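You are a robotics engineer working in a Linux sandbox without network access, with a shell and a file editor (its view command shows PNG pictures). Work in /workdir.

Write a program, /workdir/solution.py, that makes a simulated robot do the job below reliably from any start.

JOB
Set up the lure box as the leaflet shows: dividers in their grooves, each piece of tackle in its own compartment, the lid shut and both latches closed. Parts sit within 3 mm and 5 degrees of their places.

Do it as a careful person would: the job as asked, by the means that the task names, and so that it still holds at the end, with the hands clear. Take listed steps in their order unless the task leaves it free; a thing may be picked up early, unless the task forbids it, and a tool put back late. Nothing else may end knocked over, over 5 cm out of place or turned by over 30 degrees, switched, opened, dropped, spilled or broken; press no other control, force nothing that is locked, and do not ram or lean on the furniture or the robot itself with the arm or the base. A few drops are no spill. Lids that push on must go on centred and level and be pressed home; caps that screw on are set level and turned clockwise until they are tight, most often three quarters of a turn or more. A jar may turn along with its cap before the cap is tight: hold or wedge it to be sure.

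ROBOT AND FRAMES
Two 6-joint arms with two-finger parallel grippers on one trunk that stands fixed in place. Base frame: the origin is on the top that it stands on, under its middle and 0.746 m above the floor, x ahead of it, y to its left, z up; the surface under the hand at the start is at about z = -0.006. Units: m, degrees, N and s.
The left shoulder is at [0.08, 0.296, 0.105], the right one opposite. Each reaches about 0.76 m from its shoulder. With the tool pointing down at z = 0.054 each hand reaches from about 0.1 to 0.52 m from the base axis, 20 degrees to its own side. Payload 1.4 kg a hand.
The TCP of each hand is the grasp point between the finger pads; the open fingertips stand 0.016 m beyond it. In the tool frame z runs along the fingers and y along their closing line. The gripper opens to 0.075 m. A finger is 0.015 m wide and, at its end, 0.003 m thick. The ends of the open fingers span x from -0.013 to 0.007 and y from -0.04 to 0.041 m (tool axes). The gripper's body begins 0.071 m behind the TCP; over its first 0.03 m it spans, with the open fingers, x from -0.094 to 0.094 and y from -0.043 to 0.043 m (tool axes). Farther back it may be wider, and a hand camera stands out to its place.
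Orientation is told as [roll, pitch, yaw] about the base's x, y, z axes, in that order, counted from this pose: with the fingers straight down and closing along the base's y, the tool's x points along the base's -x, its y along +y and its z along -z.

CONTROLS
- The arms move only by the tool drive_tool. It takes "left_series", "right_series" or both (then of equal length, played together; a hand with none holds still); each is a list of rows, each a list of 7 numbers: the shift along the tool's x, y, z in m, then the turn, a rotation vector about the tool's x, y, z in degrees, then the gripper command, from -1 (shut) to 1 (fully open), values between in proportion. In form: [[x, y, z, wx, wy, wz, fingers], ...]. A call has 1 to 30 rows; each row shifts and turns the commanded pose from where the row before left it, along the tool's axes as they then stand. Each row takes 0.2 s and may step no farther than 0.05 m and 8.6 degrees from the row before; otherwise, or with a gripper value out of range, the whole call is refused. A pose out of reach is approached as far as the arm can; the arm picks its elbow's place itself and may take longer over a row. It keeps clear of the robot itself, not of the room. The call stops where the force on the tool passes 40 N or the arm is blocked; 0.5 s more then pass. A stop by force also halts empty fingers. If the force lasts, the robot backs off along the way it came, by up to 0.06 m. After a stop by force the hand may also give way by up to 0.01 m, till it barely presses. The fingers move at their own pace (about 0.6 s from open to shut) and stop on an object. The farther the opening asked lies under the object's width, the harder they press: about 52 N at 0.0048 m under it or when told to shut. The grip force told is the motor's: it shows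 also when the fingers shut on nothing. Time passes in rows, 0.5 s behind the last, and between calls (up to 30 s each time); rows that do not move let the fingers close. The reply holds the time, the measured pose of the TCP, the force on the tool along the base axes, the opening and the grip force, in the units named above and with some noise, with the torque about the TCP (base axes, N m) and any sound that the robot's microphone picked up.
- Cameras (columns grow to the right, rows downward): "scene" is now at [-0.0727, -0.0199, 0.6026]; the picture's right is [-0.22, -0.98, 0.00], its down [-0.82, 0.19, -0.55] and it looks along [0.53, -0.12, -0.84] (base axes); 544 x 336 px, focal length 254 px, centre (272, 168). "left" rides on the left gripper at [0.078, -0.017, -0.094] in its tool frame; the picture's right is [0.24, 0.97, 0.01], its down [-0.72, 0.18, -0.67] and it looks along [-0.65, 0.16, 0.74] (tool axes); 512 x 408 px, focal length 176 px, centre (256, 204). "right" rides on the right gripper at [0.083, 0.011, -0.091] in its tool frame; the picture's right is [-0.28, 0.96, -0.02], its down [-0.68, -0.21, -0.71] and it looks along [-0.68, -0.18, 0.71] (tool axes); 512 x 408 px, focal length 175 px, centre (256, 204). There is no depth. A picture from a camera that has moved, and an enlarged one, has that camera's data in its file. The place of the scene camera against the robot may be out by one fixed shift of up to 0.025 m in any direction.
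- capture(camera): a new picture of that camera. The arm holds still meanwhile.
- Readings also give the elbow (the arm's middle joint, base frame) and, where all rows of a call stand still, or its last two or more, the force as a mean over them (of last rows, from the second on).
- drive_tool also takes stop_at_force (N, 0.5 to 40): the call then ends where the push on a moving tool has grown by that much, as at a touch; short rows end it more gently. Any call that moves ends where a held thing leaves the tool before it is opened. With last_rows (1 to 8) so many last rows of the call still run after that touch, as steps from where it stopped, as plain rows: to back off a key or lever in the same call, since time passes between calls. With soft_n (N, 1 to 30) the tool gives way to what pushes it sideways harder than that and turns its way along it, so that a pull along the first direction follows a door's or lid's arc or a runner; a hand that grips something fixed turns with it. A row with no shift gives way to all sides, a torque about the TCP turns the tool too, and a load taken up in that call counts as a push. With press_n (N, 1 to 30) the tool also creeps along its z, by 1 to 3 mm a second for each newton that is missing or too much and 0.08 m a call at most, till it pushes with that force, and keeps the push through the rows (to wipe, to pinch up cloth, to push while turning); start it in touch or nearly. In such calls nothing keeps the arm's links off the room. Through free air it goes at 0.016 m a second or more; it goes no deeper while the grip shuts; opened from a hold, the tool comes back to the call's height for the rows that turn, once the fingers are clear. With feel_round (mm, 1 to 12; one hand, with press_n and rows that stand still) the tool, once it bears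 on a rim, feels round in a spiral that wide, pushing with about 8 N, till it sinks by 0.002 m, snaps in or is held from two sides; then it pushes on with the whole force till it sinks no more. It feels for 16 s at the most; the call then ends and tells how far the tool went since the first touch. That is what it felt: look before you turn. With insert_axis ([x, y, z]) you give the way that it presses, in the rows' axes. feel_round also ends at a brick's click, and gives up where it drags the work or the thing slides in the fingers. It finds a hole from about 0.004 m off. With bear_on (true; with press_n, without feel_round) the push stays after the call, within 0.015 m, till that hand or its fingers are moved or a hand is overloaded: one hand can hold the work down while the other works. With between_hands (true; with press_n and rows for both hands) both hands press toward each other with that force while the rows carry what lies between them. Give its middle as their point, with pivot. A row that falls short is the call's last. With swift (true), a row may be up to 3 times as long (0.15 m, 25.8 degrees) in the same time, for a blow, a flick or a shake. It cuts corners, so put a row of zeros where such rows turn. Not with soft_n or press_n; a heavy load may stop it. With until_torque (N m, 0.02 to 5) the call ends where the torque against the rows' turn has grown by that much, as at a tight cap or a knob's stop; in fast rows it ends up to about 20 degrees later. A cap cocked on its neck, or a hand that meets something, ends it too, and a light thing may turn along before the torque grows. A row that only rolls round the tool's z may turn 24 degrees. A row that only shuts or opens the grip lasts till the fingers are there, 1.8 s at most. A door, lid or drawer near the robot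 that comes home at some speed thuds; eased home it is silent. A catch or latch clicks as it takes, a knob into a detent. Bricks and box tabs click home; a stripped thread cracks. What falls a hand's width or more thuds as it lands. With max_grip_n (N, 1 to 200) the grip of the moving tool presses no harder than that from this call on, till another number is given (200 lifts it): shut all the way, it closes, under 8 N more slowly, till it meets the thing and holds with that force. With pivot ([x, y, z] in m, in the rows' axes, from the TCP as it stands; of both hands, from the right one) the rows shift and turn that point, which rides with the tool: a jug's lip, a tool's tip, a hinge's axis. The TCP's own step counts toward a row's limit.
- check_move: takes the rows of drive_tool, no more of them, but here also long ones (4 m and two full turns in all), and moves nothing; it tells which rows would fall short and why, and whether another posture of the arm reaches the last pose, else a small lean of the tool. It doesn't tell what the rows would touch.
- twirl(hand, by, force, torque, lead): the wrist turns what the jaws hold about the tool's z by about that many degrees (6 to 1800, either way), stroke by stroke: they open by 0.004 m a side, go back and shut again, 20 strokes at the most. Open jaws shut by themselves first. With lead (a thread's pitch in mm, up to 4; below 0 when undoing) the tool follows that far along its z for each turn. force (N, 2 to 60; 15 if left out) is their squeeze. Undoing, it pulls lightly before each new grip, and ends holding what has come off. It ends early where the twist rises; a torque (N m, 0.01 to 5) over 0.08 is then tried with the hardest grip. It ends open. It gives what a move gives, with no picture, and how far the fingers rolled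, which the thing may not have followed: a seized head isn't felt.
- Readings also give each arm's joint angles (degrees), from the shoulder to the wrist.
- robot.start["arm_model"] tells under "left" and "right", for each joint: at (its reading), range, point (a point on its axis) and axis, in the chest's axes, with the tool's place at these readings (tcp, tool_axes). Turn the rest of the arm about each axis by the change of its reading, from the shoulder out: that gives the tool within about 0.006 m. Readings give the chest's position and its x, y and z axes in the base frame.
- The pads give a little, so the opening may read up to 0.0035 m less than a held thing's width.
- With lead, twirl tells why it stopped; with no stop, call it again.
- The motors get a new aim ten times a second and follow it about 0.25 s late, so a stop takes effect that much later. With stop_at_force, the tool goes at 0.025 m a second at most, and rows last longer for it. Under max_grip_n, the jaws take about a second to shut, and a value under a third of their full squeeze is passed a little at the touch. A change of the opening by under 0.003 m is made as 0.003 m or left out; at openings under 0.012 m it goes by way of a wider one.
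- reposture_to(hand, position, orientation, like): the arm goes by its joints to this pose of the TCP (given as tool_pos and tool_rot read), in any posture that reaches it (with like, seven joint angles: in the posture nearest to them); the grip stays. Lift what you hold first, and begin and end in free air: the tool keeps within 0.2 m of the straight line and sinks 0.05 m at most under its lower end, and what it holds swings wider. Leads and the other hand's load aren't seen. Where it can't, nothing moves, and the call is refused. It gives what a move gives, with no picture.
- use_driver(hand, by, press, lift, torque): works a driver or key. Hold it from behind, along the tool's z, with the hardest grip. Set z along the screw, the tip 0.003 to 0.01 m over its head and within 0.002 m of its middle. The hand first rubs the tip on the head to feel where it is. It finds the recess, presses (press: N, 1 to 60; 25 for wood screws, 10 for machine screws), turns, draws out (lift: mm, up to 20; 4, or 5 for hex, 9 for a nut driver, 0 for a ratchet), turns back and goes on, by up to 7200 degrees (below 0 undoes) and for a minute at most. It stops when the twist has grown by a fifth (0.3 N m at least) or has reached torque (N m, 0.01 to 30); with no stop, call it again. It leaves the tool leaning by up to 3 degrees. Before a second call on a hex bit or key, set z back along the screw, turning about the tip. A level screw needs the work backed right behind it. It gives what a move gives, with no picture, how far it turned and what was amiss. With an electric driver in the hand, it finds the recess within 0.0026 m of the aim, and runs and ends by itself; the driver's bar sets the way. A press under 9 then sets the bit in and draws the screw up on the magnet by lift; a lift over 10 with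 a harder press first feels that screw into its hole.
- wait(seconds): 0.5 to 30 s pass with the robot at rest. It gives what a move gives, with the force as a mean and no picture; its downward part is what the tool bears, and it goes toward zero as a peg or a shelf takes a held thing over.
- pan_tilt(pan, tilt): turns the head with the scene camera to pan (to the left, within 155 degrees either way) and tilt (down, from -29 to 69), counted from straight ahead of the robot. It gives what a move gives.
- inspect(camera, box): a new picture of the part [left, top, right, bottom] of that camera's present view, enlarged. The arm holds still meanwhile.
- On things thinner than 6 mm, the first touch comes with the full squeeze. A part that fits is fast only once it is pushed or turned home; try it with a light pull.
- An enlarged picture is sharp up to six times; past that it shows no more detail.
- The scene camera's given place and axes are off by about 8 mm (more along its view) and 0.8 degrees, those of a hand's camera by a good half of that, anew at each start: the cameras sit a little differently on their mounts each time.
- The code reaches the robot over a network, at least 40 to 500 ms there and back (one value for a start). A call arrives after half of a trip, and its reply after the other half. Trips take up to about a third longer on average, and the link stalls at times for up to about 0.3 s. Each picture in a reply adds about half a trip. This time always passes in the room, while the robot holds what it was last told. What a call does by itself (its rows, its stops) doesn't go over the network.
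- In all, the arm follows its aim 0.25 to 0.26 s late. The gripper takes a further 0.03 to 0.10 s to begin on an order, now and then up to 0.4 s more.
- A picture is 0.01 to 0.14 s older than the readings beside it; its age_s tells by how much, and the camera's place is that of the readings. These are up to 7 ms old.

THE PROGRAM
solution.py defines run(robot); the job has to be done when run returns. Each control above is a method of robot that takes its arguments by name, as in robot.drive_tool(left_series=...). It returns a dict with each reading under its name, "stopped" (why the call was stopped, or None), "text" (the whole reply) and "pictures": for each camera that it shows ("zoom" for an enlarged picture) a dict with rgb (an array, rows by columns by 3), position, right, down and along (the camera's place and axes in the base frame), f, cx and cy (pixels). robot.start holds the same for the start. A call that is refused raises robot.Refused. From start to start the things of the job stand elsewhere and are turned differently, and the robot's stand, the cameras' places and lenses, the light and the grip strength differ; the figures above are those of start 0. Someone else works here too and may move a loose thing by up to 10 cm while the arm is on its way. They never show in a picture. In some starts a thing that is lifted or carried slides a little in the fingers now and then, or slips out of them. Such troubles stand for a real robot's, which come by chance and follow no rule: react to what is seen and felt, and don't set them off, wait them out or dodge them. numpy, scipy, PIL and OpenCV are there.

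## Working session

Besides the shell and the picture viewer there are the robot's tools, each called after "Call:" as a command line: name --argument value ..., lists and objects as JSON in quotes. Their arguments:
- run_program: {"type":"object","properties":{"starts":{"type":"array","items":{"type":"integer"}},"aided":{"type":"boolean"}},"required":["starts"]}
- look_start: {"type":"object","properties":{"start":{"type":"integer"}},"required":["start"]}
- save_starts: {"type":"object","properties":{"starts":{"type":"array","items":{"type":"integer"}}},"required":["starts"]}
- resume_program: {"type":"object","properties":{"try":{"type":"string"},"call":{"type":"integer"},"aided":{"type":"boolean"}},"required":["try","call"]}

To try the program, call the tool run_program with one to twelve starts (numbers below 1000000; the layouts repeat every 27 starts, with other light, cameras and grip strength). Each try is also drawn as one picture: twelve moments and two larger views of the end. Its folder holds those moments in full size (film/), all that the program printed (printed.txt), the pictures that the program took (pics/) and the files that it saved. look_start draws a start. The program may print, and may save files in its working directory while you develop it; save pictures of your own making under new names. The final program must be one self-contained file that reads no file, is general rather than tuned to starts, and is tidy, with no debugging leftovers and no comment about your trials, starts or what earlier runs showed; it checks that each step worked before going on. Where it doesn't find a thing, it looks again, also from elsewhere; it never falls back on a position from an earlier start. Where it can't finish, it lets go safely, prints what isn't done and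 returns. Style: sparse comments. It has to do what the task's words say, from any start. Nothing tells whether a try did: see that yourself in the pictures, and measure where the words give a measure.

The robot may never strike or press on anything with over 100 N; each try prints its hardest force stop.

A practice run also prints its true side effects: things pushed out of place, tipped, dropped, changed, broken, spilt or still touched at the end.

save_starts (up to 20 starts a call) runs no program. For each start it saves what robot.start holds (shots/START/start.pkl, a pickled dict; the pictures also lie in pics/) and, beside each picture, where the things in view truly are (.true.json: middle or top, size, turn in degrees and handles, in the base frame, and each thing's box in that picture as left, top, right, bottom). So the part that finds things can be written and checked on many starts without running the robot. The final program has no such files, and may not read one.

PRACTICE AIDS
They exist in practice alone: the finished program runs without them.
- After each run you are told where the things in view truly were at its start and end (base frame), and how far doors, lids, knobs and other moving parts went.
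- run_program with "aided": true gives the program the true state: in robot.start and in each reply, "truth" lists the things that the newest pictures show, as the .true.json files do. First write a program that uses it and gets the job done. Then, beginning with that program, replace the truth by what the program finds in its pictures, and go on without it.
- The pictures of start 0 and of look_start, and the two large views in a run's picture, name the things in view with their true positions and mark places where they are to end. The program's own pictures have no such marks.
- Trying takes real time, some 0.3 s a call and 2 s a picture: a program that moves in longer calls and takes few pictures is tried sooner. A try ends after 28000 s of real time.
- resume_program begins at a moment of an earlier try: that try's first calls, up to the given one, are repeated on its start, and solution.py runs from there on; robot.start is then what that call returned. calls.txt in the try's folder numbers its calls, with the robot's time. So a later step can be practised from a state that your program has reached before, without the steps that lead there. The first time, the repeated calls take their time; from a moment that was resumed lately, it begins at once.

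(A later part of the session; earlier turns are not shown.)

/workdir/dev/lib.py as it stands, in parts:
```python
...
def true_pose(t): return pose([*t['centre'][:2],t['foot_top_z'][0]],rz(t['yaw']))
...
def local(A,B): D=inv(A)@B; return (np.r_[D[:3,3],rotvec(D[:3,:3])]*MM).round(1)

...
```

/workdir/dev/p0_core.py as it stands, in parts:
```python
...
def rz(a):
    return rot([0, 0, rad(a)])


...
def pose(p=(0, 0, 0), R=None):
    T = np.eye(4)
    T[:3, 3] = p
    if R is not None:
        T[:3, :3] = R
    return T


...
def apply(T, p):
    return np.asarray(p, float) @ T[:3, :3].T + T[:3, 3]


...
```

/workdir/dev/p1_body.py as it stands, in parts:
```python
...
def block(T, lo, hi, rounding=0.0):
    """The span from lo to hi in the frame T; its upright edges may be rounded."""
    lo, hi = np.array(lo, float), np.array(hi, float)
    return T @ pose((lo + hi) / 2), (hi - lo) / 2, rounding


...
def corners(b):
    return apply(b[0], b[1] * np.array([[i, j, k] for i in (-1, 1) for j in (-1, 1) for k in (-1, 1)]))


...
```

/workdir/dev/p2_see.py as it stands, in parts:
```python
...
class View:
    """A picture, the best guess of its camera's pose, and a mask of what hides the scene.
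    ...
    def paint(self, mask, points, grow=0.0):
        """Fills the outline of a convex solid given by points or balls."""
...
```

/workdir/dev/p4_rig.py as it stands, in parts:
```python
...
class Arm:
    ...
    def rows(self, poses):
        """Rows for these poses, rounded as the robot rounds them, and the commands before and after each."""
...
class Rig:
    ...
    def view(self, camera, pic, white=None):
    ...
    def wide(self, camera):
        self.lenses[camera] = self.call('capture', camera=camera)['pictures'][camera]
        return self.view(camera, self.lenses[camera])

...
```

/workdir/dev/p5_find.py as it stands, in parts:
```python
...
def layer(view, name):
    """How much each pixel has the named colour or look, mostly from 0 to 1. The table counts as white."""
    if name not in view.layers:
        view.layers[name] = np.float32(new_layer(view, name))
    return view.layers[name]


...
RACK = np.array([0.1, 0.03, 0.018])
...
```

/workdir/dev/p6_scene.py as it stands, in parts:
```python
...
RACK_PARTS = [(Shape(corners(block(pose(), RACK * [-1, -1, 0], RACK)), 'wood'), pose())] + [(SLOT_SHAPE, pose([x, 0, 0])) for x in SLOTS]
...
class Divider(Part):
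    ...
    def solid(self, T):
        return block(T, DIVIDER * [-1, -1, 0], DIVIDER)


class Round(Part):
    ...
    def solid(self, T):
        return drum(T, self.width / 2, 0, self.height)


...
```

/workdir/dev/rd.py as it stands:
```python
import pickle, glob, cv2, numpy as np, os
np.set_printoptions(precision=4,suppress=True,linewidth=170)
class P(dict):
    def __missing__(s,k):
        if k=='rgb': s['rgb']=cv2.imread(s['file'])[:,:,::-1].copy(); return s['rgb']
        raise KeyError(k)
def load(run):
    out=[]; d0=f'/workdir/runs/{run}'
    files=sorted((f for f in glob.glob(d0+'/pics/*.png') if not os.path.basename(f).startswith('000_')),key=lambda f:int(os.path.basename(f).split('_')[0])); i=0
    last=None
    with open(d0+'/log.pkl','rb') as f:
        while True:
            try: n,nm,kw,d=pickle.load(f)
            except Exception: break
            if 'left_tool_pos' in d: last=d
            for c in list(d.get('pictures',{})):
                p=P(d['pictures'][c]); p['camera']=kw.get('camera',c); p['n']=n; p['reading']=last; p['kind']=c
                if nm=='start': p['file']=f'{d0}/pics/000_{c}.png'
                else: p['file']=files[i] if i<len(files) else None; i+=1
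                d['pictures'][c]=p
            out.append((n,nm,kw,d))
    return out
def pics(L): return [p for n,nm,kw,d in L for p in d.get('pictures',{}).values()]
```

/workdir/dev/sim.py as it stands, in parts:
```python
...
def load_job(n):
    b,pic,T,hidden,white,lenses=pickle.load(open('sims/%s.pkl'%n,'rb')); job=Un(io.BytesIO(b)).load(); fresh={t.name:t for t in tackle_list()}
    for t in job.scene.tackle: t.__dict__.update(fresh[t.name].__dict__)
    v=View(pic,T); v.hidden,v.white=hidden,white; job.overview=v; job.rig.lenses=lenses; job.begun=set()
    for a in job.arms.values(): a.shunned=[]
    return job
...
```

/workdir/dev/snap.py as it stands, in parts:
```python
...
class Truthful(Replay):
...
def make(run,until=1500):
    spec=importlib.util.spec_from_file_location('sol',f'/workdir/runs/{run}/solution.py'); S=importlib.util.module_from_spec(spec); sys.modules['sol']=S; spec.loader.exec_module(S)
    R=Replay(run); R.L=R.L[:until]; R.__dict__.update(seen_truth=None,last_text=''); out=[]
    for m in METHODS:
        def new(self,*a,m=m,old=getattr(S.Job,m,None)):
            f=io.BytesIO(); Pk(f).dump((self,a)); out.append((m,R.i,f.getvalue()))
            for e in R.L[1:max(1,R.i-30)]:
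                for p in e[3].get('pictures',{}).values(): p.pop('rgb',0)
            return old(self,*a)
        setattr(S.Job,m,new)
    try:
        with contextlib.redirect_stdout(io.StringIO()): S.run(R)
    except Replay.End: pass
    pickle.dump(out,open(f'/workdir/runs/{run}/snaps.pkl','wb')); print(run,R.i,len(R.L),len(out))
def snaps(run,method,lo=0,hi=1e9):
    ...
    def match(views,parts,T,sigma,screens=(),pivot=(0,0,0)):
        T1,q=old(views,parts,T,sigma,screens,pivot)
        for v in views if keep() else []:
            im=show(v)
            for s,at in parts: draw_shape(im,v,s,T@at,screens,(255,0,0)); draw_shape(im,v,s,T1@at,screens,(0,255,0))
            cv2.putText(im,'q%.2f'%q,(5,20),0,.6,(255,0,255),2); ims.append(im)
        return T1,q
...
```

```bash
cd /workdir/dev; grep -n "SLIDE\|after\|red bobber\|TROUBLE\|stopover" ../runs/039_start266/out.txt | head -30 | cut -c1-170; sed -i 's/^    for a in job.arms.values(): a.shunned=\[\]$/&\n    for t in job.scene.tackle:\n        if t.T is not None and t.T[2,2]<.99: t.T=pose([*apply(t.T,t.grip*UP)[:2],job.scene.z])/' sim.py; V=1 timeout 550 python3 sim.py 0 266 | grep -v "^go\|^hover\|^down\|^home\|^set \|^gripped" | tail -50 | cut -c1-170
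```

```text
16:46 73 found red bobber [ 0.695 -0.143  0.004] 3.046 0.963 0.242
25:58 94 found red bobber [ 0.702 -0.144  0.004] 1.838 0.923 0.272
47:89 154 found red bobber [ 0.704 -0.139  0.001] 0.000 0.586 0.399
67:117 203 found red bobber [ 0.704 -0.141  0.001] 0.000 0.559 0.413
88:153 258 found red bobber [ 0.703 -0.144  0.001] 0.000 0.986 0.350
89:153 258 SLIDE rack 8.100 [  0.  -0.   0.   0.   0. -30.] (-22, 0, 0) 10.007 []
96:163 292 after [-3.7  1.2  0.4  0.   0.   0.6]
118:192 346 found red bobber [ 0.703 -0.14   0.001] 0.000 0.563 0.372
138:224 399 found red bobber [ 0.702 -0.144  0.001] 0.000 0.986 0.372
139:224 399 SLIDE rack 8.839 [ -7.2 -34.6   0.    0.    0.    0. ] (-22, 0, 0) 10.166 []
147:236 434 after [-1.4  3.2  0.1  0.   0.   0.6]
193:298 530 == stow the red bobber
194:298 530 plan red bobber -inf 10.840 -inf
196:306 546 found red bobber [ 0.703 -0.144  0.001] 0.000 0.977 0.429
198:306 546 NO SLIDE box
199:306 546 TROUBLE the red bobber is out of reach
200:306 546 plan red bobber -inf 10.840 -inf
201:312 556 found red bobber [ 0.703 -0.145  0.001] 0.000 0.982 0.427
202:312 556 NO SLIDE box
203:312 556 TROUBLE the red bobber is out of reach
204:312 556 plan red bobber -inf 10.840 -inf
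205:318 567 found red bobber [ 0.703 -0.144  0.001] 0.000 0.977 0.431
206:318 567 NO SLIDE box
207:318 567 TROUBLE the red bobber is out of reach
208:318 567 plan red bobber -inf 10.840 -inf
209:324 578 found red bobber [ 0.703 -0.145  0.001] 0.000 0.978 0.428
210:324 578 NO SLIDE box
211:324 578 TROUBLE the red bobber is out of reach
212:324 578 plan red bobber -inf 10.840 -inf
213:330 588 found red bobber [ 0.703 -0.145  0.001] 0.000 0.981 0.424
take rack 6.748 right (-36, 0, 0) 6.576 moved [0. 0. 0. 0. 0. 0.] 
slid [-0.  0. -0. -0. -0.  0.] [3.3, 2.5, -4.6]
after [0. 0. 0. 0. 0. 0.]
plan divider 9.220 13.550 11.433
take divider 9.220 right (-36, 0, 90) 9.220 moved [0. 0. 0. 0. 0. 0.] 
plan red bobber 8.771 10.848 -inf
stopover 10.888 [ 0.46  -0.24   0.001]
take red bobber 8.771 right (-42, 20, 330) 8.771 moved [0. 0. 0. 0. 0. 0.] 
plan red bobber 14.000 10.848 13.288
take red bobber 13.550 right (-15, 0, 0) 13.550 moved [0. 0. 0. 0. 0. 0.] 
plan split shot tub 13.037 13.550 -inf
stopover 15.712 [ 0.46  -0.24   0.001]
take split shot tub 13.037 right (-30, 0, 60) 13.037 moved [0. 0. 0. 0. 0. 0.] 
plan split shot tub 14.000 13.550 16.260
take split shot tub 13.550 right (-15, 0, 0) 13.550 moved [0. 0. 0. 0. 0. 0.] 
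plan yellow bobber 1.028 8.684 -inf
stopover 2.797 [ 0.46  -0.22   0.001]
take yellow bobber 1.028 right (-45, 20, 0) 1.028 moved [0. 0. 0. 0. 0. 0.] 
plan yellow bobber 14.000 8.684 10.907
take yellow bobber 13.550 right (-15, 0, 0) 13.550 moved [0. 0. 0. 0. 0. 0.] 
plan swivel tub 11.676 13.550 -inf
stopover 11.632 [ 0.14  -0.12   0.001]
TROUBLE there is no free way for the left arm
plan swivel tub 8.070 13.550 -inf
stopover 10.380 [ 0.42  -0.18   0.001]
TROUBLE there is no free way for the left arm
plan swivel tub 7.563 13.550 -inf
stopover 10.166 [ 0.46  -0.22   0.001]
take swivel tub 7.563 right (-43.5, 0, 15) 7.563 moved [0. 0. 0. 0. 0. 0.] 
plan swivel tub 14.000 13.550 16.260
take swivel tub 13.550 right (-15, 0, 0) 13.550 moved [0. 0. 0. 0. 0. 0.] 
plan leader spool 14.000 11.201 13.721
take leader spool 14.000 right (0, 0, 0) 14.000 moved [0. 0. 0. 0. 0. 0.] 
plan orange crankbait 13.760 14.000 13.153
take orange crankbait 10.949 left (-22, -15, 0) 10.949 moved [0. 0. 0. 0. 0. 0.] 
plan blue crankbait 14.000 14.000 16.512
take blue crankbait 13.760 right (-8, 0, 0) 13.760 moved [0. 0. 0. 0. 0. 0.] 
plan white crankbait 10.023 13.760 4.314
stopover 12.512 [ 0.1   -0.12   0.001]
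take white crankbait 10.023 left (20, -15, 180) 10.023 moved [0. 0. 0. 0. 0. 0.] 
plan white crankbait 13.919 13.760 16.142
take white crankbait 13.550 right (-15, 0, 0) 13.550 moved [0. 0. 0. 0. 0. 0.] 
SLIDE rack 7.811 [-20.5  36.    0.    0.    0.   29. ] (-36, 0, 0) 7.755 []
take rack 7.755 right (-36, 0, 0) 5.462 moved [0. 0. 0. 0. 0. 0.] 
TROUBLE the rack is not where it was
SLIDE rack 7.765 [-0.8 37.5  0.   0.   0.  29. ] (-36, 0, 0) 9.611 []
take rack 9.611 right (-36, 0, 0) 7.741 moved [0. 0. 0. 0. 0. 0.] 
slid [ 0. -0.  0.  0.  0. -0.] [3.3, 2.5, -4.6]
after [-0. -0.  0.  0.  0. -0.]
266 0 49s d4 S:rack | d6 S:rack | rb stop | st stop | yb tight stop | st calleft T:e way for the left arm stop | wc stop | bb S:rack T:ck is not where it was S:rack
```

```bash
cd /workdir/dev; timeout 570 python3 sim.py 1,2,3,4,5,6,7,8 266 | cut -c1-330
```

```text
266 1 41s d4 S:rack | d6 S:rack | rb stop | st stop | yb tight stop | st stop | wc stop | bb S:rack | tl calleft
266 2 57s d4 S:rack | d6 S:rack | rb stop | st stop | yb tight T:er is not where it was S:box calleft stop | bc (moved) T:it is not where it was | bb S:box | bb S:rack
266 3 40s d4 S:rack | d6 S:rack | rb stop | st stop | yb tight stop | st stop | bb S:rack | tl calleft
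266 4 37s d4 S:rack | d6 S:rack | rb stop | st stop | yb tight stop | st stop | oc (moved) T:it is not where it was | bb S:rack | tl calleft
266 5 56s d4 S:rack | d6 S:rack | rb stop | st stop | yb tight T:er is not where it was S:box calleft stop | wc stop | bb S:box | bb S:rack
266 6 61s d4 S:rack | d6 S:rack | rb T:er is not where it was stop | st stop | yb tight T:er is not where it was S:box calleft stop | wc stop | bb S:box | bb S:rack T:ck is not where it was S:rack S:rack
266 7 57s d4 S:rack | d6 S:rack | rb stop | st stop | yb tight T:er is not where it was S:box calleft stop | ls (moved) T:ol is not where it was | bb S:box | bb S:rack
266 8 43s d4 S:rack | d6 S:rack | rb stop | st stop | yb tight stop | st stop | wc calleft stop | bb S:rack T:ck is not where it was S:rack
```

```bash
cd /workdir/dev; cat p5_match.py; grep -n "^def rack_score" -A32 p5_find.py; grep " rack \| take div\|gripped\|TROUBLE" ../runs/039_start238/out.txt | head -24 | cut -c1-200
```

```text
# ---------------------------------------------------------------- matching outlines

class Shape:
    """Points along the edges of a convex solid. Its tint names a layer that is stronger inside than around it."""

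    def __init__(self, points, tint=None):
        self.points, self.tint, hull, rows = points, tint, ConvexHull(points), []
        for i, k in np.argwhere(hull.neighbors > np.arange(len(hull.neighbors))[:, None]):
            faces = hull.equations[[i, hull.neighbors[i, k]], :3]
            a, b = points[np.delete(hull.simplices[i], k)]
            if faces[0] @ faces[1] < 0.9999:
                n = max(1, int((75 if len(points) < 20 else 35) * np.sqrt(norm(b - a))))
                rows += [[a + (b - a) * (j + 0.5) / n, unit(b - a), *faces] for j in range(n)]
        self.edges = np.array(rows)

    def seen(self, view, T, screens):
        """The edge points that the view shows, and what each asks of the edge field."""
        P, along, one, other = self.edges.transpose(1, 0, 2)
        sight = unit(apply(inv(T), view.T[:3, 3]) - P)
        facing = (sight * one).sum(1) > 0, (sight * other).sum(1) > 0
        rim = facing[0] != facing[1]
        keep = rim | (facing[0] & ((one * other).sum(1) < 0.92))
        W = apply(T, P[keep])
        keep[keep] = view.shows(np.clip(view.project(W), -9, 9999), 2) & ~behind(W + 0.003 * unit(view.T[:3, 3] - W), view.T[:3, 3], screens)
        out = np.cross(along, sight)[keep]
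        out *= np.sign((out * (one + other)[keep]).sum(1))[:, None]
        x, y = unit((out @ T[:3, :3].T @ view.T[:3, :3])[:, :2]).T
        share = rim[keep] * (0.6 if self.tint else 0.0)
        weight = norm(out, axis=1) * np.where(rim[keep], 1, 0.6)
        return P[keep], np.c_[(1 - share) * (x * x - y * y), (1 - share) * 2 * x * y, -share * x, -share * y] * weight[:, None], weight.sum()


def edge_field(view, tint, blur):
    """For each pixel, the direction of the edges near it (as a doubled angle) and the slope of a layer."""
    def slope(image):
        return [cv2.Sobel(image, -1, 1 - k, k) / 8 for k in (0, 1)]

    if (tint, blur) not in view.layers:
        if blur:
            field = cv2.GaussianBlur(edge_field(view, tint, 0), (0, 0), blur) * np.float32(np.hypot(1, blur / 1.3))
        else:
            x, y = slope(view.logs)
            power = (x * x + y * y).mean(2)
            total = power + 6 * np.median(power) + 0.006 ** 2 + 0.25 * cv2.dilate(power, np.ones((5, 5)))
            u, v = slope(layer(view, tint or 'light'))
            steep = cv2.dilate(np.hypot(u, v), np.ones((5, 5))) + 0.04
            field = np.dstack([1.25 * (x * x - y * y).mean(2) / total, 2.5 * (x * y).mean(2) / total, u / steep, v / steep])
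        view.layers[tint, blur] = field
    return view.layers[tint, blur]


def match(views, parts, T, sigma, screens=(), pivot=(0, 0, 0)):
    """Fits the outlines of parts, each (shape, pose in the thing), for a thing that is near T.

    sigma is the doubt about T: shifts along and turns about its own axes at the pivot.
    Returns the pose and how well the edges agree (up to 1).
    """
    rng, sigma, P0 = np.random.default_rng(0), np.asarray(sigma, float), pose(pivot)
    mean, cov = np.zeros(6), np.eye(6) * 1.7
    span = np.vstack([corners(block(T @ at, s.points.min(0), s.points.max(0))) for s, at in parts])
    views = [view.cropped(np.c_[span, np.full(len(span), 0.012 + 3 * sigma[:3].max())]) for view in views]
    for count in [320] + [160] * 21 + [1]:
        X = mean + rng.normal(size=(count, 6)) @ np.linalg.cholesky(cov).T * (np.arange(count) > 0)[:, None]
        poses = np.tile(np.eye(4), (count, 1, 1))
        poses[:, :3, 3], poses[:, :3, :3] = (X * sigma)[:, :3], Rotation.from_rotvec((X * sigma)[:, 3:]).as_matrix()
        poses = T @ P0 @ poses @ inv(P0)
        hiding = list(screens) + [block(poses[0] @ at, s.points.min(0), s.points.max(0)) for s, at in parts if len(s.points) < 20]
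        value, quality = -(X * X).sum(1) / 2, []
        for view in views:
            M, got, most = np.float32(inv(view.T) @ poses), 0.0, 1e-6
            for shape, at in parts:
                P, wanted, weight = shape.seen(view, poses[0] @ at, hiding if len(parts) > 1 else screens)
                if len(P):
                    uv = view.pixels(np.float32(apply(at, P)) @ M[:, :3, :3].transpose(0, 2, 1) + M[:, None, :3, 3])
                    blur = 2 ** int(np.clip(np.log2(0.5 * np.median(norm(uv.std(0), axis=1)) + 1e-6), 0, 4))
                    got, most = got + (sample(edge_field(view, shape.tint, blur), uv) * wanted).sum((1, 2)), most + weight
            value = value + 40 * got / max(most, 40)
            quality += [got[0] / most] if most > 15 else []
        best = X[np.argsort(-value)[:20]]
        cov = 0.35 * cov + 0.6 * (best - mean).T @ (best - mean) / len(best)
        mean = np.average(best, axis=0, weights=1 / np.arange(3, 3 + len(best)))
    return poses[0], np.mean(quality or [0.0])


def best_fit(fits):
    return max(fits, key=lambda fit: fit[1])
171:def rack_score(read):
172-    """A patch of pale slats and wood on the plain table."""
173-    inside = lattice(np.linspace(-0.09, 0.09, 10), [-0.03, -0.01, 0.01, 0.03], [0.015, 0.04])
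174-    outside = np.vstack([lattice([-0.15, 0.15], [-0.03, 0, 0.03], [0.02]), lattice(SLOTS, [-0.075, 0.075], [0.02])])
175-    return (read('slats', inside, 0.3).mean(1) + 0.6 * read('plain', outside, 0.6).mean(1) +
176-            np.minimum(read('wood', inside).mean(1), 0.15) - 0.6)
177-
178-
179-def slots_score(read):
180-    """The light top edges of six dividers."""
181-    top = SLOT_FLOOR + DIVIDER[2]
182-    edges = read('ridge', lattice(SLOTS, np.linspace(-0.034, 0.034, 7), [top - 0.001]))
183-    beyond = read('ridge', lattice(SLOTS, [-0.046, 0.046], [top - 0.001]))
184-    ends, past = (read('wood', lattice([-x, x], [-0.02, 0, 0.02], [RACK[2]]), 0.3) for x in (0.094, 0.125))
185-    return edges.mean(1) - 0.3 * beyond.mean(1) + 0.5 * (ends - past).mean(1) + rack_score(read)
186-
187-
188-def round_score(colour, radius, z):
189-    def score(read):
190-        inside = np.vstack([ring(0.8 * radius, z), ring(0.4 * radius, z, 5)])
191-        around_it = ring(1.5 * radius + 0.004, z, 16)
192-        return (read(colour, inside, 0.3).mean(1) - 3 * read(colour, around_it).mean(1) -
193-                0.4 * (1 - read('pale', ring(radius + 0.028, 0.01), 0.8).mean(1)))
194-    return score
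195-
196-
197-def bait_score(colour):
198-    def score(read):
199-        flanks = np.vstack([lattice([-0.02, -0.007, 0.007, 0.02], [-0.02, 0.02], [0.009]), lattice([-0.041, 0.041], [0], [0.009])])
200-        bare = 0.4 * (1 - read('pale', flanks * [1.4, 1.7, 1], 0.8).mean(1))
201-        if colour != 'white':
202-            body = np.vstack([lattice(np.linspace(-0.028, 0.028, 9), [0], [0.01]), lattice([-0.012, 0, 0.012], [-0.006, 0.006], [0.01])])
203-            return read(colour, body, 0.3).mean(1) - 1.5 * read(colour, flanks).mean(1) - bare
50 71 rack [ 0.348  0.248 -0.006] -103.301 0.081 -1
54 76 rack [ 0.169 -0.202 -0.006] -148.965 0.063 -1
62 91 rack [ 0.148 -0.588 -0.006] -94.213 0.381 -1
62 91 rack [ 0.15  -0.554 -0.006] -94.601 0.449 -1
98 135 rack [ 0.149 -0.548 -0.006] -94.551 0.330 0
98 135 take divider 13.041 right (0, 0, 270) 13.041 moved [-6.  -1.4  0.   0.   0.   0.1] est-truth [ -4.2 -15.    0.5] yaw 0.4 tilt 3
99 141 gripped None inf 22.800 [-0.8, -2.6, 15.9]
101 144 TROUBLE the fingers did not get hold of the divider
105 153 rack [ 0.15  -0.55  -0.006] -94.435 0.355 0
105 153 take divider 13.041 right (0, 0, 90) 13.041 moved [2.  1.3 0.  0.  0.  0.1] est-truth [  0.1 -13.2   0.5] yaw 0.6 tilt 3
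106 158 gripped None inf 22.800 [3.8, -2.0, 16.2]
108 162 TROUBLE the fingers did not get hold of the divider
112 171 rack [ 0.147 -0.571 -0.006] -94.184 0.288 1
112 171 rack [-0.116 -0.253 -0.006] -47.170 0.157 0
116 176 rack [ 0.125 -0.596 -0.006] -111.164 0.123 0
123 183 rack [ 0.149 -0.559 -0.006] -93.807 0.355 -1
123 183 rack [ 0.151 -0.527 -0.006] -94.224 0.382 -1
125 191 TROUBLE the dividers are not where they were
127 196 rack [ 0.149 -0.565 -0.006] -94.065 0.297 1
127 196 rack [ 0.147 -0.599 -0.006] -94.134 0.303 0
127 196 rack [ 0.146 -0.598 -0.006] -93.998 0.408 0
129 204 TROUBLE the dividers are not where they were
131 209 rack [ 0.147 -0.597 -0.006] -94.153 0.433 0
131 209 take divider 13.041 right (0, 0, 90) 13.041 moved [-1.3  0.4 -0.   0.   0.  -0.2] est-truth [-3.4  0.3  0.5] yaw 0.8 tilt 4
```

```bash
cd /workdir/dev; cat v.py w.py; sed -n 84,92p ../runs/039_start238/calls.txt | cut -c1-150; python3 v.py 039_start238 88 89 90 134
```

```text
"""v.py run call... : the pictures of these calls"""
import sys
from rd import *
import os
if os.path.exists('/tmp/a.png'): os.remove('/tmp/a.png')
def sheet(ims,w=480,h=380,per=3):
    out=[]
    for im in ims:
        k=min(w/im.shape[1],h/im.shape[0]); im=cv2.resize(im,None,fx=k,fy=k,interpolation=cv2.INTER_AREA); out.append(cv2.copyMakeBorder(im,0,h+1-im.shape[0],0,w+1-im.shape[1],0))
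    out+=[out[0]*0]*(-len(out)%per if len(out)>per else 0)
    cv2.imwrite('/tmp/a.png',np.vstack([np.hstack(out[i:i+per]) for i in range(0,len(out),per)]))
if __name__=='__main__':
    ims=[]
    for a in sys.argv[1:]:
        if '_' in a: P={p['n']:p for p in pics(load(a))}; continue
        a=str(min(P,key=lambda n:abs(n-int(a)-.1))); im=cv2.imread(P[int(a)]['file']); im=(255*(im/255)**.75).astype('u1'); cv2.putText(im,a,(5,20),0,.6,(255,0,255),2); ims.append(im)
    sheet(ims)
"""w.py run method call... [run method call...]: present code from the snapshots just before these calls, fits drawn"""
from snap import *
from v import sheet
ims=[]; watch(ims); lib.LOG[:]=[print]
for a in sys.argv[1:]:
    if '_start' in a: run=a
    elif not a.isdigit(): method=a
    else:
        i,job,args=list(snaps(run,method,int(a)-6,int(a)-1))[-1]; job.rig.robot.i=i; n=len(ims)
        try: getattr(job,method)(*args)
        except (Trouble,Replay.End) as e: print('->',repr(e))
        for im in ims[n:]: cv2.putText(im,a,(5,45),0,.6,(255,0,255),2)
sheet(ims[:12],400,320,4)
84 125.0 s capture
85 125.2 s inspect
86 125.5 s inspect
87 125.8 s inspect
88 126.1 s inspect
89 129.1 s drive_tool
90 129.2 s capture
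91 129.5 s inspect
92 129.8 s inspect
```

View /tmp/a.png

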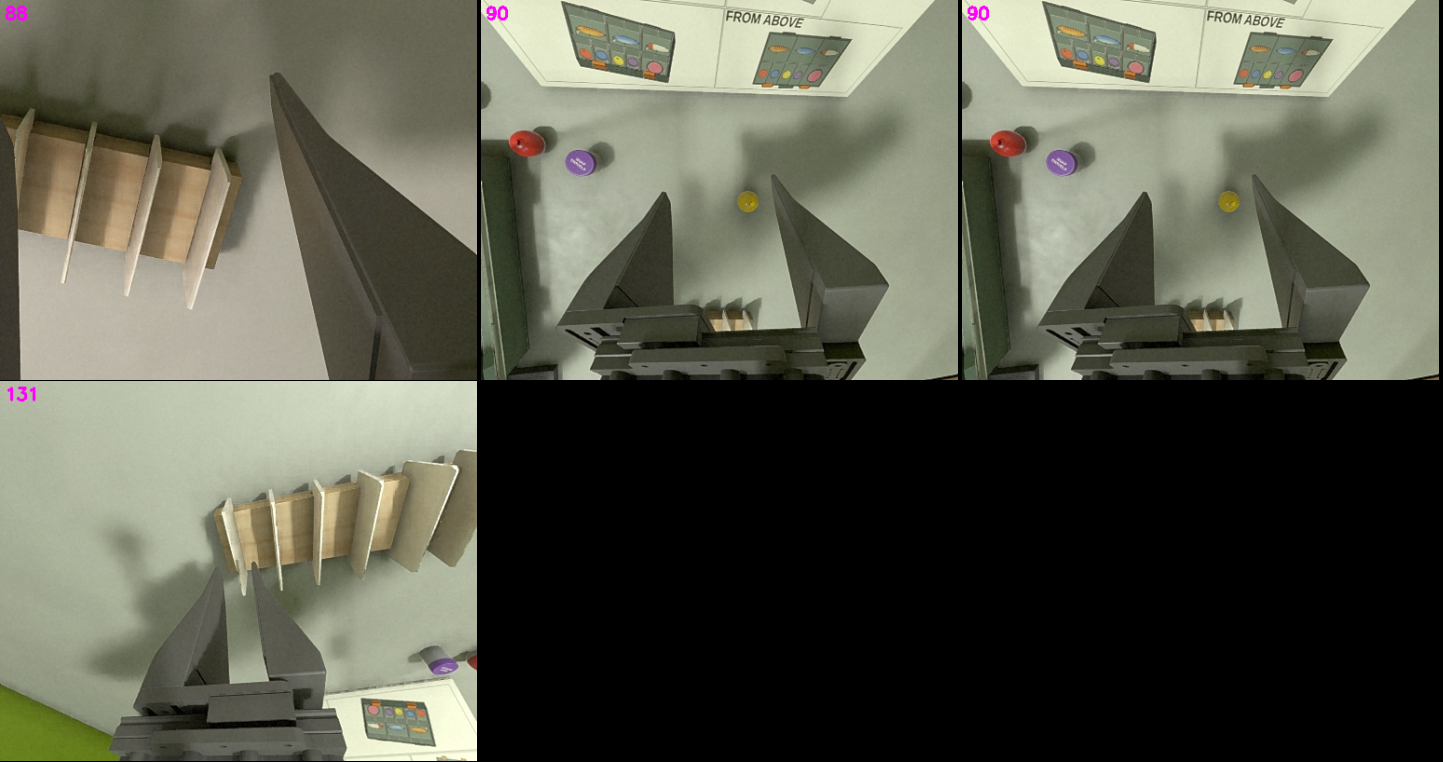

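```bash
cd /workdir/dev; cat p2_see.py | sed -n 1,102p; sed -n 1,95p p5_find.py; cat dbg.py | head -50; ls ../runs/*/snaps.pkl | tr '\n' ' ' | sed 's/..\/runs\///g; s/\/snaps.pkl//g'
```

```text
# ---------------------------------------------------------------- pictures

def camera_pose(pic):
    U, _, V = np.linalg.svd(np.array([pic['right'], pic['down'], pic['along']]).T)
    return pose(pic['position'], U @ V)


def sample(image, uv):
    uv = np.asarray(uv, np.float32)
    flat = uv.reshape(-1, 2)
    n = len(flat)
    grid = np.resize(flat, (n // 1024 + 1, 1024, 2)) if n > 1024 else np.resize(flat, (1, n + 1, 2))
    out = cv2.remap(image, grid, None, cv2.INTER_LINEAR, borderMode=cv2.BORDER_REPLICATE)
    return out.reshape(-1, *image.shape[2:])[:n].reshape(uv.shape[:-1] + image.shape[2:])


class View:
    """A picture, the best guess of its camera's pose, and a mask of what hides the scene.

    The veil is a clear solid that makes the colours behind it paler.
    """

    def __init__(self, pic, T):
        self.rgb = np.asarray(pic['rgb'], np.float32)
        self.grey = cv2.cvtColor(self.rgb, cv2.COLOR_RGB2GRAY)
        self.logs = np.log(cv2.GaussianBlur(self.rgb, (0, 0), 0.6) + 40)
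        self.f, self.c, self.T = pic['f'], np.array([pic['cx'], pic['cy']]) - 0.5, T
        self.size = np.array(self.grey.shape[::-1])
        self.hidden, self.layers, self.white, self.veil = np.zeros(self.grey.shape, np.uint8), {}, None, None

    def pixels(self, C):
        return self.c + self.f * C[..., :2] / np.maximum(C[..., 2:], 1e-3)

    def project(self, P):
        return self.pixels(apply(inv(self.T), P))

    def rays(self, uv):
        xy = (np.asarray(uv, float) - self.c) / self.f
        return unit(np.concatenate([xy, np.ones_like(xy[..., :1])], -1)) @ self.T[:3, :3].T

    def on_level(self, uv, z):
        d = self.rays(uv)
        return self.T[:3, 3] + d * (z - self.T[2, 3]) / np.minimum(d[..., 2:], -1e-3)

    def inside(self, uv, margin=0):
        return ((uv >= margin) & (uv <= self.size - 1 - margin)).all(-1)

    def shows(self, uv, margin=0):
        return self.inside(uv, margin) & (sample(self.hidden, uv) == 0)

    def paint(self, mask, points, grow=0.0):
        """Fills the outline of a convex solid given by points or balls."""
        points = np.asarray(points, float)
        C = apply(inv(self.T), points[:, :3])
        radius = grow + (points[:, 3] if points.shape[1] > 3 else np.zeros(len(C)))
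        if radius.any():
            C = (C[:, None] + radius[:, None, None] * STAR).reshape(-1, 3)
        front = C[:, 2] > 0.01
        if not front.any():
            return mask
        if not front.all():
            a, b = C[front][::max(1, front.sum() // 24), None], C[~front][None, ::max(1, (~front).sum() // 24)]
            cut = a + (b - a) * (a[..., 2:] - 0.01) / (a[..., 2:] - b[..., 2:])
            C = np.vstack([C[front], cut.reshape(-1, 3)])
        hull = cv2.convexHull(np.clip(self.pixels(C), -2e6, 2e6).astype(np.float32))
        return cv2.fillConvexPoly(mask, np.round(hull).astype(np.int32), 255)

    def hide(self, points, grow=0.0):
        self.paint(self.hidden, points, grow)

    def cropped(self, balls):
        """The part of the view around these balls."""
        left, top, w, h = cv2.boundingRect(self.paint(np.zeros_like(self.hidden), balls))
        part, view = np.s_[top:top + h + 8, left:left + w + 8], copy.copy(self)
        view.rgb, view.grey, view.logs, view.hidden = (image[part].copy() for image in (self.rgb, self.grey, self.logs, self.hidden))
        view.c, view.size, view.layers = self.c - [left, top], np.array(view.grey.shape[::-1]), {}
        return view

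    def without(self, solids):
        view = copy.copy(self)
        view.hidden = self.hidden.copy()
        for solid in solids:
            view.hide(corners(solid))
        return view


STAR = unit([[i, j, k] for i in (-1, 0, 1) for j in (-1, 0, 1) for k in (-1, 0, 1) if i or j or k])


def behind(P, eye, blocks):
    """Which points have one of the blocks between them and the eye."""
    hit = np.zeros(len(P), bool)
    for T, half, _ in blocks:
        I = inv(T)
        e = apply(I, eye)
        d = apply(I, P) - e + 1e-12
        a, b = (-half - e) / d, (half - e) / d
        near, far = np.minimum(a, b).max(1), np.maximum(a, b).min(1)
        hit |= (near < far) & (near < 1) & (far > 0)
    return hit


# ---------------------------------------------------------------- colours

HUES = {'red': (2, 16), 'orange': (24, 19), 'yellow': (50, 12), 'blue': (217, 19), 'purple': (269, 23), 'pink': (332, 22)}
SHADES = {'cool': [-1, 0, 1], 'warm': [1, -0.5, -0.5], 'dark': [-0.33, -0.33, -0.33]}


def ramp(x, a, b):
    return np.clip((x - a) / (b - a), 0, 1)


def table_colour(view):
    """The colour of the table top: that of the lighter, plain and pale parts of the picture."""
    rgb, grey = view.rgb[::3, ::3], cv2.blur(view.grey, (3, 3))[::3, ::3]
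    uv = np.dstack(np.meshgrid(np.arange(0, view.size[0], 3), np.arange(0, view.size[1], 3)))
    plain = ndimage.maximum_filter(grey, 3) < 1.12 * ndimage.minimum_filter(grey, 3) + 3
    good = plain & (view.hidden[::3, ::3] == 0) & (rgb.min(2) > 0.6 * rgb.max(2)) & (view.rays(uv)[..., 2] < -0.4)
    good = good if good.sum() > 30 else np.ones_like(good)
    return np.median(rgb[good & (grey >= 0.65 * np.percentile(grey[good], 90))], axis=0) + 1


def layer(view, name):
    """How much each pixel has the named colour or look, mostly from 0 to 1. The table counts as white."""
    if name not in view.layers:
        view.layers[name] = np.float32(new_layer(view, name))
    return view.layers[name]


def new_layer(view, name):
    if name == 'hsv':
        return cv2.cvtColor(np.float32((cv2.GaussianBlur(view.rgb, (0, 0), 0.7) + 3) / view.white), cv2.COLOR_RGB2HSV)
    if name in SHADES:
        return np.log(cv2.GaussianBlur(view.rgb, (0, 0), 0.7) + 10) @ SHADES[name]
    hue, saturation, light = cv2.split(layer(view, 'hsv'))

    def near(middle, width):
        return ramp(np.abs(wrap(hue - middle)), 1.4 * width, 0.7 * width)

    if name in HUES:
        if view.veil is not None:
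            saturation = saturation * (1 + view.paint(np.zeros_like(view.hidden), corners(view.veil)) / 400)
        return near(*HUES[name]) * ramp(saturation, *((0.15, 0.4) if 180 < HUES[name][0] < 300 else (0.28, 0.55))) * ramp(light, 0.12, 0.3)
    if name == 'green':
        return near(155, 35) * ramp(saturation, 0.07, 0.14) * ramp(saturation, 0.55, 0.4) * ramp(light, 0.95, 0.7)
    if name == 'dusky':
        return near(150, 45) * ramp(saturation, 0.015, 0.04) * ramp(saturation, 0.55, 0.4) * ramp(light, 0.85, 0.7)
    if name == 'olive':
        return near(80, 28) * ramp(saturation, 0.2, 0.35)
    if name == 'wood':
        return near(30, 18) * ramp(saturation, 0.1, 0.2) * ramp(saturation, 0.65, 0.52)
    if name == 'pale':
        return ramp(saturation, 0.25, 0.16) * ramp(light, 0.35, 0.5)
    if name == 'light':
        return np.log(np.clip(light, 0.2, 2))
    if name == 'busy':
        rough = cv2.morphologyEx(cv2.GaussianBlur(layer(view, 'light'), (0, 0), view.f / 600), cv2.MORPH_GRADIENT,
                                 np.ones((int(view.f / 120) * 2 + 1,) * 2))
        return ramp(rough, 0.12, 0.25)
    if name == 'plain':
        return layer(view, 'pale') * (1 - layer(view, 'busy'))
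    if name == 'slats':
        return layer(view, 'busy') * np.maximum(layer(view, 'pale'), layer(view, 'wood'))
    if name == 'ridge':
        ridge = layer(view, 'light') - cv2.GaussianBlur(layer(view, 'light'), (0, 0), view.f / 250)
        return np.tanh(8 * ridge) - layer(view, 'wood')
    raise KeyError(name)


# ---------------------------------------------------------------- searching with marks

def lattice(xs, ys, zs):
    return np.stack(np.meshgrid(xs, ys, zs, indexing='ij'), -1).reshape(-1, 3).astype(float)


def ring(radius, z, n=12):
    a = np.arange(n) * 2 * np.pi / n
    return np.c_[radius * np.cos(a), radius * np.sin(a), np.full(n, z)]


def gather(views, name, P, unseen=0.0):
    """A layer's mean value at points of the scene over the views that show them."""
    total, count = np.zeros(P.shape[:-1]), np.zeros(P.shape[:-1])
    for view in views:
        uv = np.clip(view.project(P), -9, 9999)
        seen = view.shows(uv)
        total += sample(layer(view, name), uv) * seen
        count += seen
    return np.where(count > 0, total / np.maximum(count, 1), unseen)


def seeds(views, name, z, allowed, most=500):
    """Points at the height z where the views have this look."""
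    P = np.vstack([view.on_level(np.argwhere((layer(view, name) > 0.5) & (view.hidden == 0))[:, ::-1], z) for view in views])
    P = P[allowed(P)]
    for cell in (0.003, 0.006, 0.012, 0.024, 0.048):


MM = np.array([1e3] * 3 + [57.3] * 3)
LOG = []


def local(A, B):
    D = inv(A) @ B
    return (np.r_[D[:3, 3], rotvec(D[:3, :3])] * MM).round(1)


def log(*a):
    text = ' '.join('%.3f' % x if isinstance(x, (float, np.floating)) else np.array2string(x, precision=3, suppress_small=True, max_line_width=300) if isinstance(x, np.ndarray) else str(x) for x in a)
    if LOG:
        LOG[0](text)


def true_pose(t):
    return pose([*t['centre'][:2], t['foot_top_z'][0]], rz(t['yaw']))


def check(job, thing, T):
    """estimate minus truth, in the box's axes"""
    TT = getattr(job.rig.robot, 'seen_truth', None)
    if not isinstance(TT, dict) or 'box' not in TT:
        return ''
    word = thing.name.split()[-1]
    Bt = true_pose(TT['box']) @ pose([0, 0.0035, 0])
    B = job.scene.B
    c = apply(T, [0, 0, getattr(thing, 'height', 0.039) / 2])
    e = [(((c - B[:3, 3]) - (t['centre'] - Bt[:3, 3])) @ B[:3, :3] * 1e3, t) for t in TT['now'] if t['name'].endswith(word)]
    if not e:
        return 'truth: none'
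    e, t = min(e, key=lambda a: norm(a[0]))
    return 'est-truth %s yaw %.1f tilt %s' % (e.round(1), wrap(yaw_of(T) - t['yaw'], 180 if thing.alike else 360) if word in ('divider', 'crankbait') else 0, t.get('tilt'))
028_start108 028_start119 029_start110 029_start114 029_start116 029_start118 030_start111 030_start114 031_start111 031_start113 031_start114 031_start121 034_start216 034_start218 034_start219 034_start220 034_start222 034_start223 034_start224 034_start225 035_start226 035_start227 035_start231 035_start233 035_start234 037_start232 037_start235 037_start236 037_start237 037_start238 037_start240 037_start241 037_start242 038_start216 038_start217 038_start218 038_start219 038_start221 038_start223 038_start225 038_start228 038_start229 039_start219 039_start241 
```

```bash
cd /workdir/dev; cat > b9.py <<'E'
"""collects rack views"""
from snap import *
def one(run):
    out=[]
    for i,job,(thing,arm) in snaps(run,'sight'):
        if thing.slot is None: continue
        try: v=job.rig.wide(arm.side)
        except Exception as e: continue
        TT=job.rig.robot.seen_truth; t=[t for t in TT['now'] if 'block' in t['name'] or 'rack' in t['name']]
        if not t: continue
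        out.append((run,i,dict(rgb=v.rgb.clip(0,255).astype('u1'),f=v.f,cx=v.c[0]+.5,cy=v.c[1]+.5),v.T,v.hidden,v.white,job.scene.rack,[d.slot for d in job.scene.racked],true_pose(t[0])))
    return out
if __name__=='__main__':
    from multiprocessing import Pool
    with Pool(2,maxtasksperchild=1) as P: r=sum(P.map(one,sys.argv[1:],1),[])
    pickle.dump(r,open('/tmp/racks.pkl','wb')); print(len(r))
E
timeout 575 python3 b9.py 034_start{216,220,222,223,224} 035_start{226,227,231,233,234} 037_start{232,235,236,237,240,242} 038_start{218,221,225,228,229} 039_start{219,241,238}
```

```text
039_start238 894 895 251
179
```

```bash
cd /workdir/dev; cat > b10.py <<'E'
from snap import *
def cases():
    for run,i,pic,T,hidden,white,rack,slots,true in pickle.load(open('/tmp/racks.pkl','rb')):
        v=View(pic,T); v.hidden,v.white=hidden,white
        if true[:3,0]@rack[:3,0]<0: true=true@pose(R=rz(180))
        yield run,i,v,rack,slots,true
def wooden(view,T,slots):
    wood,near=(view.paint(np.zeros_like(view.hidden),corners(block(T,RACK*[-1,-1,0]-[e,0,0],RACK+[e,0,0]))) for e in (0,0.07))
    cover=np.zeros_like(wood)
    for s in slots: view.paint(cover,apply(T@s,Divider.points))
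    seen=(near>0)&(view.hidden==0); a=((wood>0)&(cover==0))[seen]; b=layer(view,'wood')[seen]
    return (a*b).sum()/(np.maximum(a,b).sum()+1)
if __name__=='__main__':
    xs=np.arange(-.08,.081,.002); R=[]
    for run,i,v,rack,slots,true in cases():
        T0=pose([*true[:2,3],rack[2,3]],true[:3,:3]); 
        T0,q=max((match([v],RACK_PARTS,T0@pose([x,0,0]),[0.004,0.006,0,0,0,0.03],[Divider(0).solid(T0@s) for s in slots]) for x in (0,-.004,.004)),key=lambda f:f[1])
        w=np.array([wooden(v,T0@pose([x,0,0]),slots) for x in xs]); at=w[abs(xs)<.003].max(); off=w[abs(xs)>.009].max(); R.append((q,at,off,len(slots)))
        if at<off+.05 or q<.33: print(run,i,len(slots),'q %.2f at %.2f off %.2f argmax %.0f'%(q,at,off,xs[w.argmax()]*1e3),local(true,T0)[:2])
    R=np.array(R)
    for n in range(7): r=R[R[:,3]==n]; print(n,len(r),np.percentile(r[:,:3],[0,10,50,90],axis=0).T.round(2).tolist())
E
timeout 575 python3 b10.py
```

```text
034_start216 191 2 q 0.57 at 0.83 off 0.86 argmax -18 [1.5 0.7]
034_start216 200 2 q 0.58 at 0.83 off 0.85 argmax -18 [ 0.8 -1.2]
034_start220 156 2 q 0.55 at 0.81 off 0.76 argmax 2 [-0.   2.8]
034_start222 53 6 q 0.30 at 0.28 off 0.27 argmax 0 [ 6.7 -0.8]
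034_start222 129 3 q 0.48 at 0.76 off 0.73 argmax 0 [ 5.8 -0.4]
034_start223 49 6 q 0.30 at 0.76 off 0.66 argmax 2 [-2.5  6.3]
034_start223 206 1 q 0.48 at 0.91 off 0.87 argmax 0 [ 0.6 12.6]
035_start226 136 3 q 0.53 at 0.87 off 0.83 argmax 2 [-1.7  2.2]
035_start226 201 1 q 0.55 at 0.93 off 0.91 argmax 0 [-1.5 -0.4]
035_start226 208 1 q 0.50 at 0.95 off 0.94 argmax 0 [-1.1  1. ]
035_start226 210 1 q 0.49 at 0.94 off 0.89 argmax 0 [-1.   1.4]
035_start227 135 3 q 0.48 at 0.73 off 0.77 argmax -32 [-2.2 -0.4]
035_start227 187 2 q 0.55 at 0.78 off 0.78 argmax 0 [-1.3 -1.1]
035_start231 188 1 q 0.51 at 0.93 off 0.90 argmax 0 [-1.2  0.8]
035_start234 49 6 q 0.32 at 0.70 off 0.61 argmax -2 [-3.6  2.3]
037_start235 80 5 q 0.49 at 0.62 off 0.58 argmax 4 [ 1.7 -2.2]
037_start235 133 3 q 0.50 at 0.82 off 0.77 argmax 4 [ 2.6 -1.7]
037_start235 195 1 q 0.59 at 0.93 off 0.90 argmax 0 [ 2.  -4.4]
037_start235 202 1 q 0.53 at 0.92 off 0.91 argmax 0 [ 2.4 -3.2]
037_start236 50 6 q 0.50 at 0.53 off 0.56 argmax -8 [12.4  0.3]
037_start236 79 5 q 0.48 at 0.66 off 0.64 argmax 0 [2.2 0.2]
037_start236 191 1 q 0.50 at 0.84 off 0.82 argmax 2 [2.4 0.1]
037_start237 51 6 q 0.46 at 0.33 off 0.29 argmax 4 [-1.4 -1.3]
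037_start240 53 6 q 0.38 at 0.53 off 0.53 argmax -4 [-1.9 -0.7]
037_start240 84 5 q 0.47 at 0.54 off 0.55 argmax -16 [-1.4 -0.8]
037_start240 112 4 q 0.50 at 0.45 off 0.44 argmax -2 [-1.2 -1.1]
037_start240 144 3 q 0.49 at 0.49 off 0.49 argmax 0 [-1.4 -0.5]
037_start240 172 2 q 0.50 at 0.61 off 0.60 argmax 0 [-1.8 -0.7]
037_start242 127 6 q 0.28 at 0.81 off 0.69 argmax 2 [-2.5 -0.4]
038_start218 78 5 q 0.47 at 0.49 off 0.60 argmax 30 [ 0.4 -3.7]
038_start221 161 3 q 0.60 at 0.87 off 0.84 argmax 0 [ 3.6 -5.5]
038_start221 183 3 q 0.53 at 0.30 off 0.31 argmax 10 [-0.4 -5.4]
038_start221 191 3 q 0.51 at 0.49 off 0.46 argmax 4 [-0.3 -4.7]
038_start221 254 2 q 0.52 at 0.41 off 0.41 argmax 6 [-0.7 -3. ]
038_start225 232 1 q 0.46 at 0.95 off 0.91 argmax 4 [-2.1 16.7]
038_start228 50 6 q 0.48 at 0.46 off 0.44 argmax -2 [-1.8  1.4]
038_start228 80 5 q 0.48 at 0.59 off 0.55 argmax -4 [-1.   0.2]
038_start228 183 2 q 0.60 at 0.83 off 0.80 argmax 0 [-2.3  0.1]
038_start228 214 1 q 0.49 at 0.93 off 0.90 argmax 0 [ 0.3 -1.9]
038_start228 749 0 q 0.62 at 0.95 off 0.91 argmax 0 [ 0.6 -0.5]
038_start229 161 4 q 0.55 at 0.74 off 0.69 argmax 2 [-0.5 -4. ]
038_start229 279 1 q 0.52 at 0.91 off 0.87 argmax -4 [ 6.1 -4.2]
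038_start229 300 1 q 0.52 at 0.95 off 0.91 argmax 0 [ 1.4 -4.4]
038_start229 843 0 q 0.51 at 0.99 off 0.97 argmax 0 [ 0.7 -3.7]
039_start241 53 6 q 0.36 at 0.49 off 0.46 argmax 2 [-2.7  0.9]
039_start241 160 2 q 0.50 at 0.82 off 0.77 argmax 2 [-3.1  1.9]
039_start238 97 6 q 0.37 at 0.47 off 0.46 argmax 2 [0.4 1.2]
039_start238 104 6 q 0.36 at 0.63 off 0.59 argmax 2 [0.8 3. ]
039_start238 111 6 q 0.35 at 0.54 off 0.58 argmax 10 [1.  1.1]
039_start238 126 6 q 0.39 at 0.59 off 0.58 argmax 2 [0.6 2.4]
039_start238 130 6 q 0.43 at 0.41 off 0.39 argmax 2 [-1.2  3.1]
039_start238 161 5 q 0.41 at 0.44 off 0.41 argmax 2 [-0.4  1.2]
039_start238 209 4 q 0.50 at 0.68 off 0.65 argmax 0 [0.7 2.4]
039_start238 317 1 q 0.59 at 0.87 off 0.92 argmax -20 [-0.4  1.3]
039_start238 324 1 q 0.57 at 0.87 off 0.93 argmax -20 [-0.3  1.1]
039_start238 326 1 q 0.58 at 0.88 off 0.83 argmax 0 [0.3 0.8]
0 6 [[0.51, 0.54, 0.57, 0.61], [0.92, 0.93, 0.95, 0.97], [0.8, 0.8, 0.82, 0.94]]
1 35 [[0.44, 0.49, 0.53, 0.59], [0.76, 0.87, 0.93, 0.95], [0.66, 0.79, 0.85, 0.91]]
2 30 [[0.44, 0.44, 0.51, 0.57], [0.41, 0.8, 0.88, 0.93], [0.41, 0.72, 0.78, 0.85]]
3 30 [[0.39, 0.41, 0.5, 0.55], [0.3, 0.58, 0.82, 0.87], [0.31, 0.54, 0.71, 0.77]]
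4 24 [[0.38, 0.39, 0.46, 0.54], [0.45, 0.69, 0.78, 0.85], [0.44, 0.59, 0.64, 0.69]]
5 25 [[0.33, 0.38, 0.44, 0.49], [0.44, 0.56, 0.67, 0.76], [0.41, 0.5, 0.54, 0.62]]
6 29 [[0.28, 0.31, 0.39, 0.5], [0.28, 0.45, 0.63, 0.71], [0.27, 0.39, 0.57, 0.63]]
```

```bash
cd /workdir/dev; cat > b11.py <<'E'
from b10 import *
import time
def one(c):
    run,i,v,rack,slots,true=c
    T0=pose([*true[:2,3],rack[2,3]],true[:3,:3]); 
    fit=lambda T: match([v],RACK_PARTS,T,[0.004,0.006,0,0,0,0.03],[Divider(0).solid(T@s) for s in slots])
    T0,q=max((fit(T0@pose([x,0,0])) for x in (0,-.004,.004)),key=lambda f:f[1]); rows=[]
    for x in np.arange(-.0765,.077,.0085)+np.random.default_rng(i).uniform(-.004,.004):
        T,q=fit(T0@pose([x,0,0])); rows.append((local(T0,T)[0],q,wooden(v,T,slots)))
    return run,i,len(slots),np.array(rows)
if __name__=='__main__':
    from multiprocessing import Pool
    C=[c for k,c in enumerate(cases()) if len(c[4])>=5 or k%3==0]; t=time.time()
    with Pool(2) as P: r=P.map(one,C,1)
    pickle.dump(r,open('/tmp/racks2.pkl','wb')); print(len(r),time.time()-t)
E
timeout 578 python3 b11.py; cat > t1.py <<'E'
import pickle,numpy as np
r=pickle.load(open('/tmp/racks2.pkl','rb'))
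for w in (0,.15,.3,.5):
    m=[]
    for run,i,n,a in r:
        s=a[:,1]+w*a[:,2]; ok=abs(a[:,0])<4; m.append((s[ok].max() if ok.any() else 0)-s[~ok].max())
    m=np.array(m); print(w,np.percentile(m,[0,2,5,10,25,50]).round(3),[(r[k][0][-3:],r[k][1],r[k][2],round(m[k],2),r[k][3][(r[k][3][:,1]+w*r[k][3][:,2]).argmax(),0]) for k in np.argsort(m)[:6]])
E
python3 t1.py
```

```text
98 187.993914604187
0 [-0.052 -0.051 -0.019  0.014  0.04   0.082] [('225', 232, 1, np.float64(-0.05), np.float64(-68.4)), ('236', 50, 6, np.float64(-0.05), np.float64(4.5)), ('226', 81, 5, np.float64(-0.05), np.float64(77.0)), ('241', 53, 6, np.float64(-0.03), np.float64(-51.2)), ('229', 288, 1, np.float64(-0.02), np.float64(-67.9)), ('238', 130, 6, np.float64(-0.02), np.float64(30.8))]
0.15 [-0.051 -0.005 -0.     0.024  0.069  0.108] [('236', 50, 6, np.float64(-0.05), np.float64(4.5)), ('238', 130, 6, np.float64(-0.02), np.float64(30.8)), ('225', 232, 1, np.float64(-0.0), np.float64(-68.4)), ('237', 51, 6, np.float64(-0.0), np.float64(-68.0)), ('229', 288, 1, np.float64(-0.0), np.float64(-67.9)), ('221', 172, 3, np.float64(-0.0), np.float64(-34.0))]
0.3 [-0.05   0.006  0.018  0.038  0.084  0.142] [('236', 50, 6, np.float64(-0.05), np.float64(4.5)), ('238', 130, 6, np.float64(-0.01), np.float64(30.8)), ('237', 51, 6, np.float64(0.01), np.float64(-0.1)), ('221', 172, 3, np.float64(0.01), np.float64(-0.0)), ('229', 288, 1, np.float64(0.02), np.float64(0.1)), ('228', 183, 2, np.float64(0.02), np.float64(0.0))]
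0.5 [-0.05   0.017  0.035  0.052  0.102  0.173] [('236', 50, 6, np.float64(-0.05), np.float64(4.5)), ('238', 130, 6, np.float64(-0.01), np.float64(30.8)), ('237', 51, 6, np.float64(0.02), np.float64(-0.1)), ('221', 172, 3, np.float64(0.02), np.float64(-0.0)), ('228', 183, 2, np.float64(0.03), np.float64(0.0)), ('229', 288, 1, np.float64(0.04), np.float64(0.1))]
```

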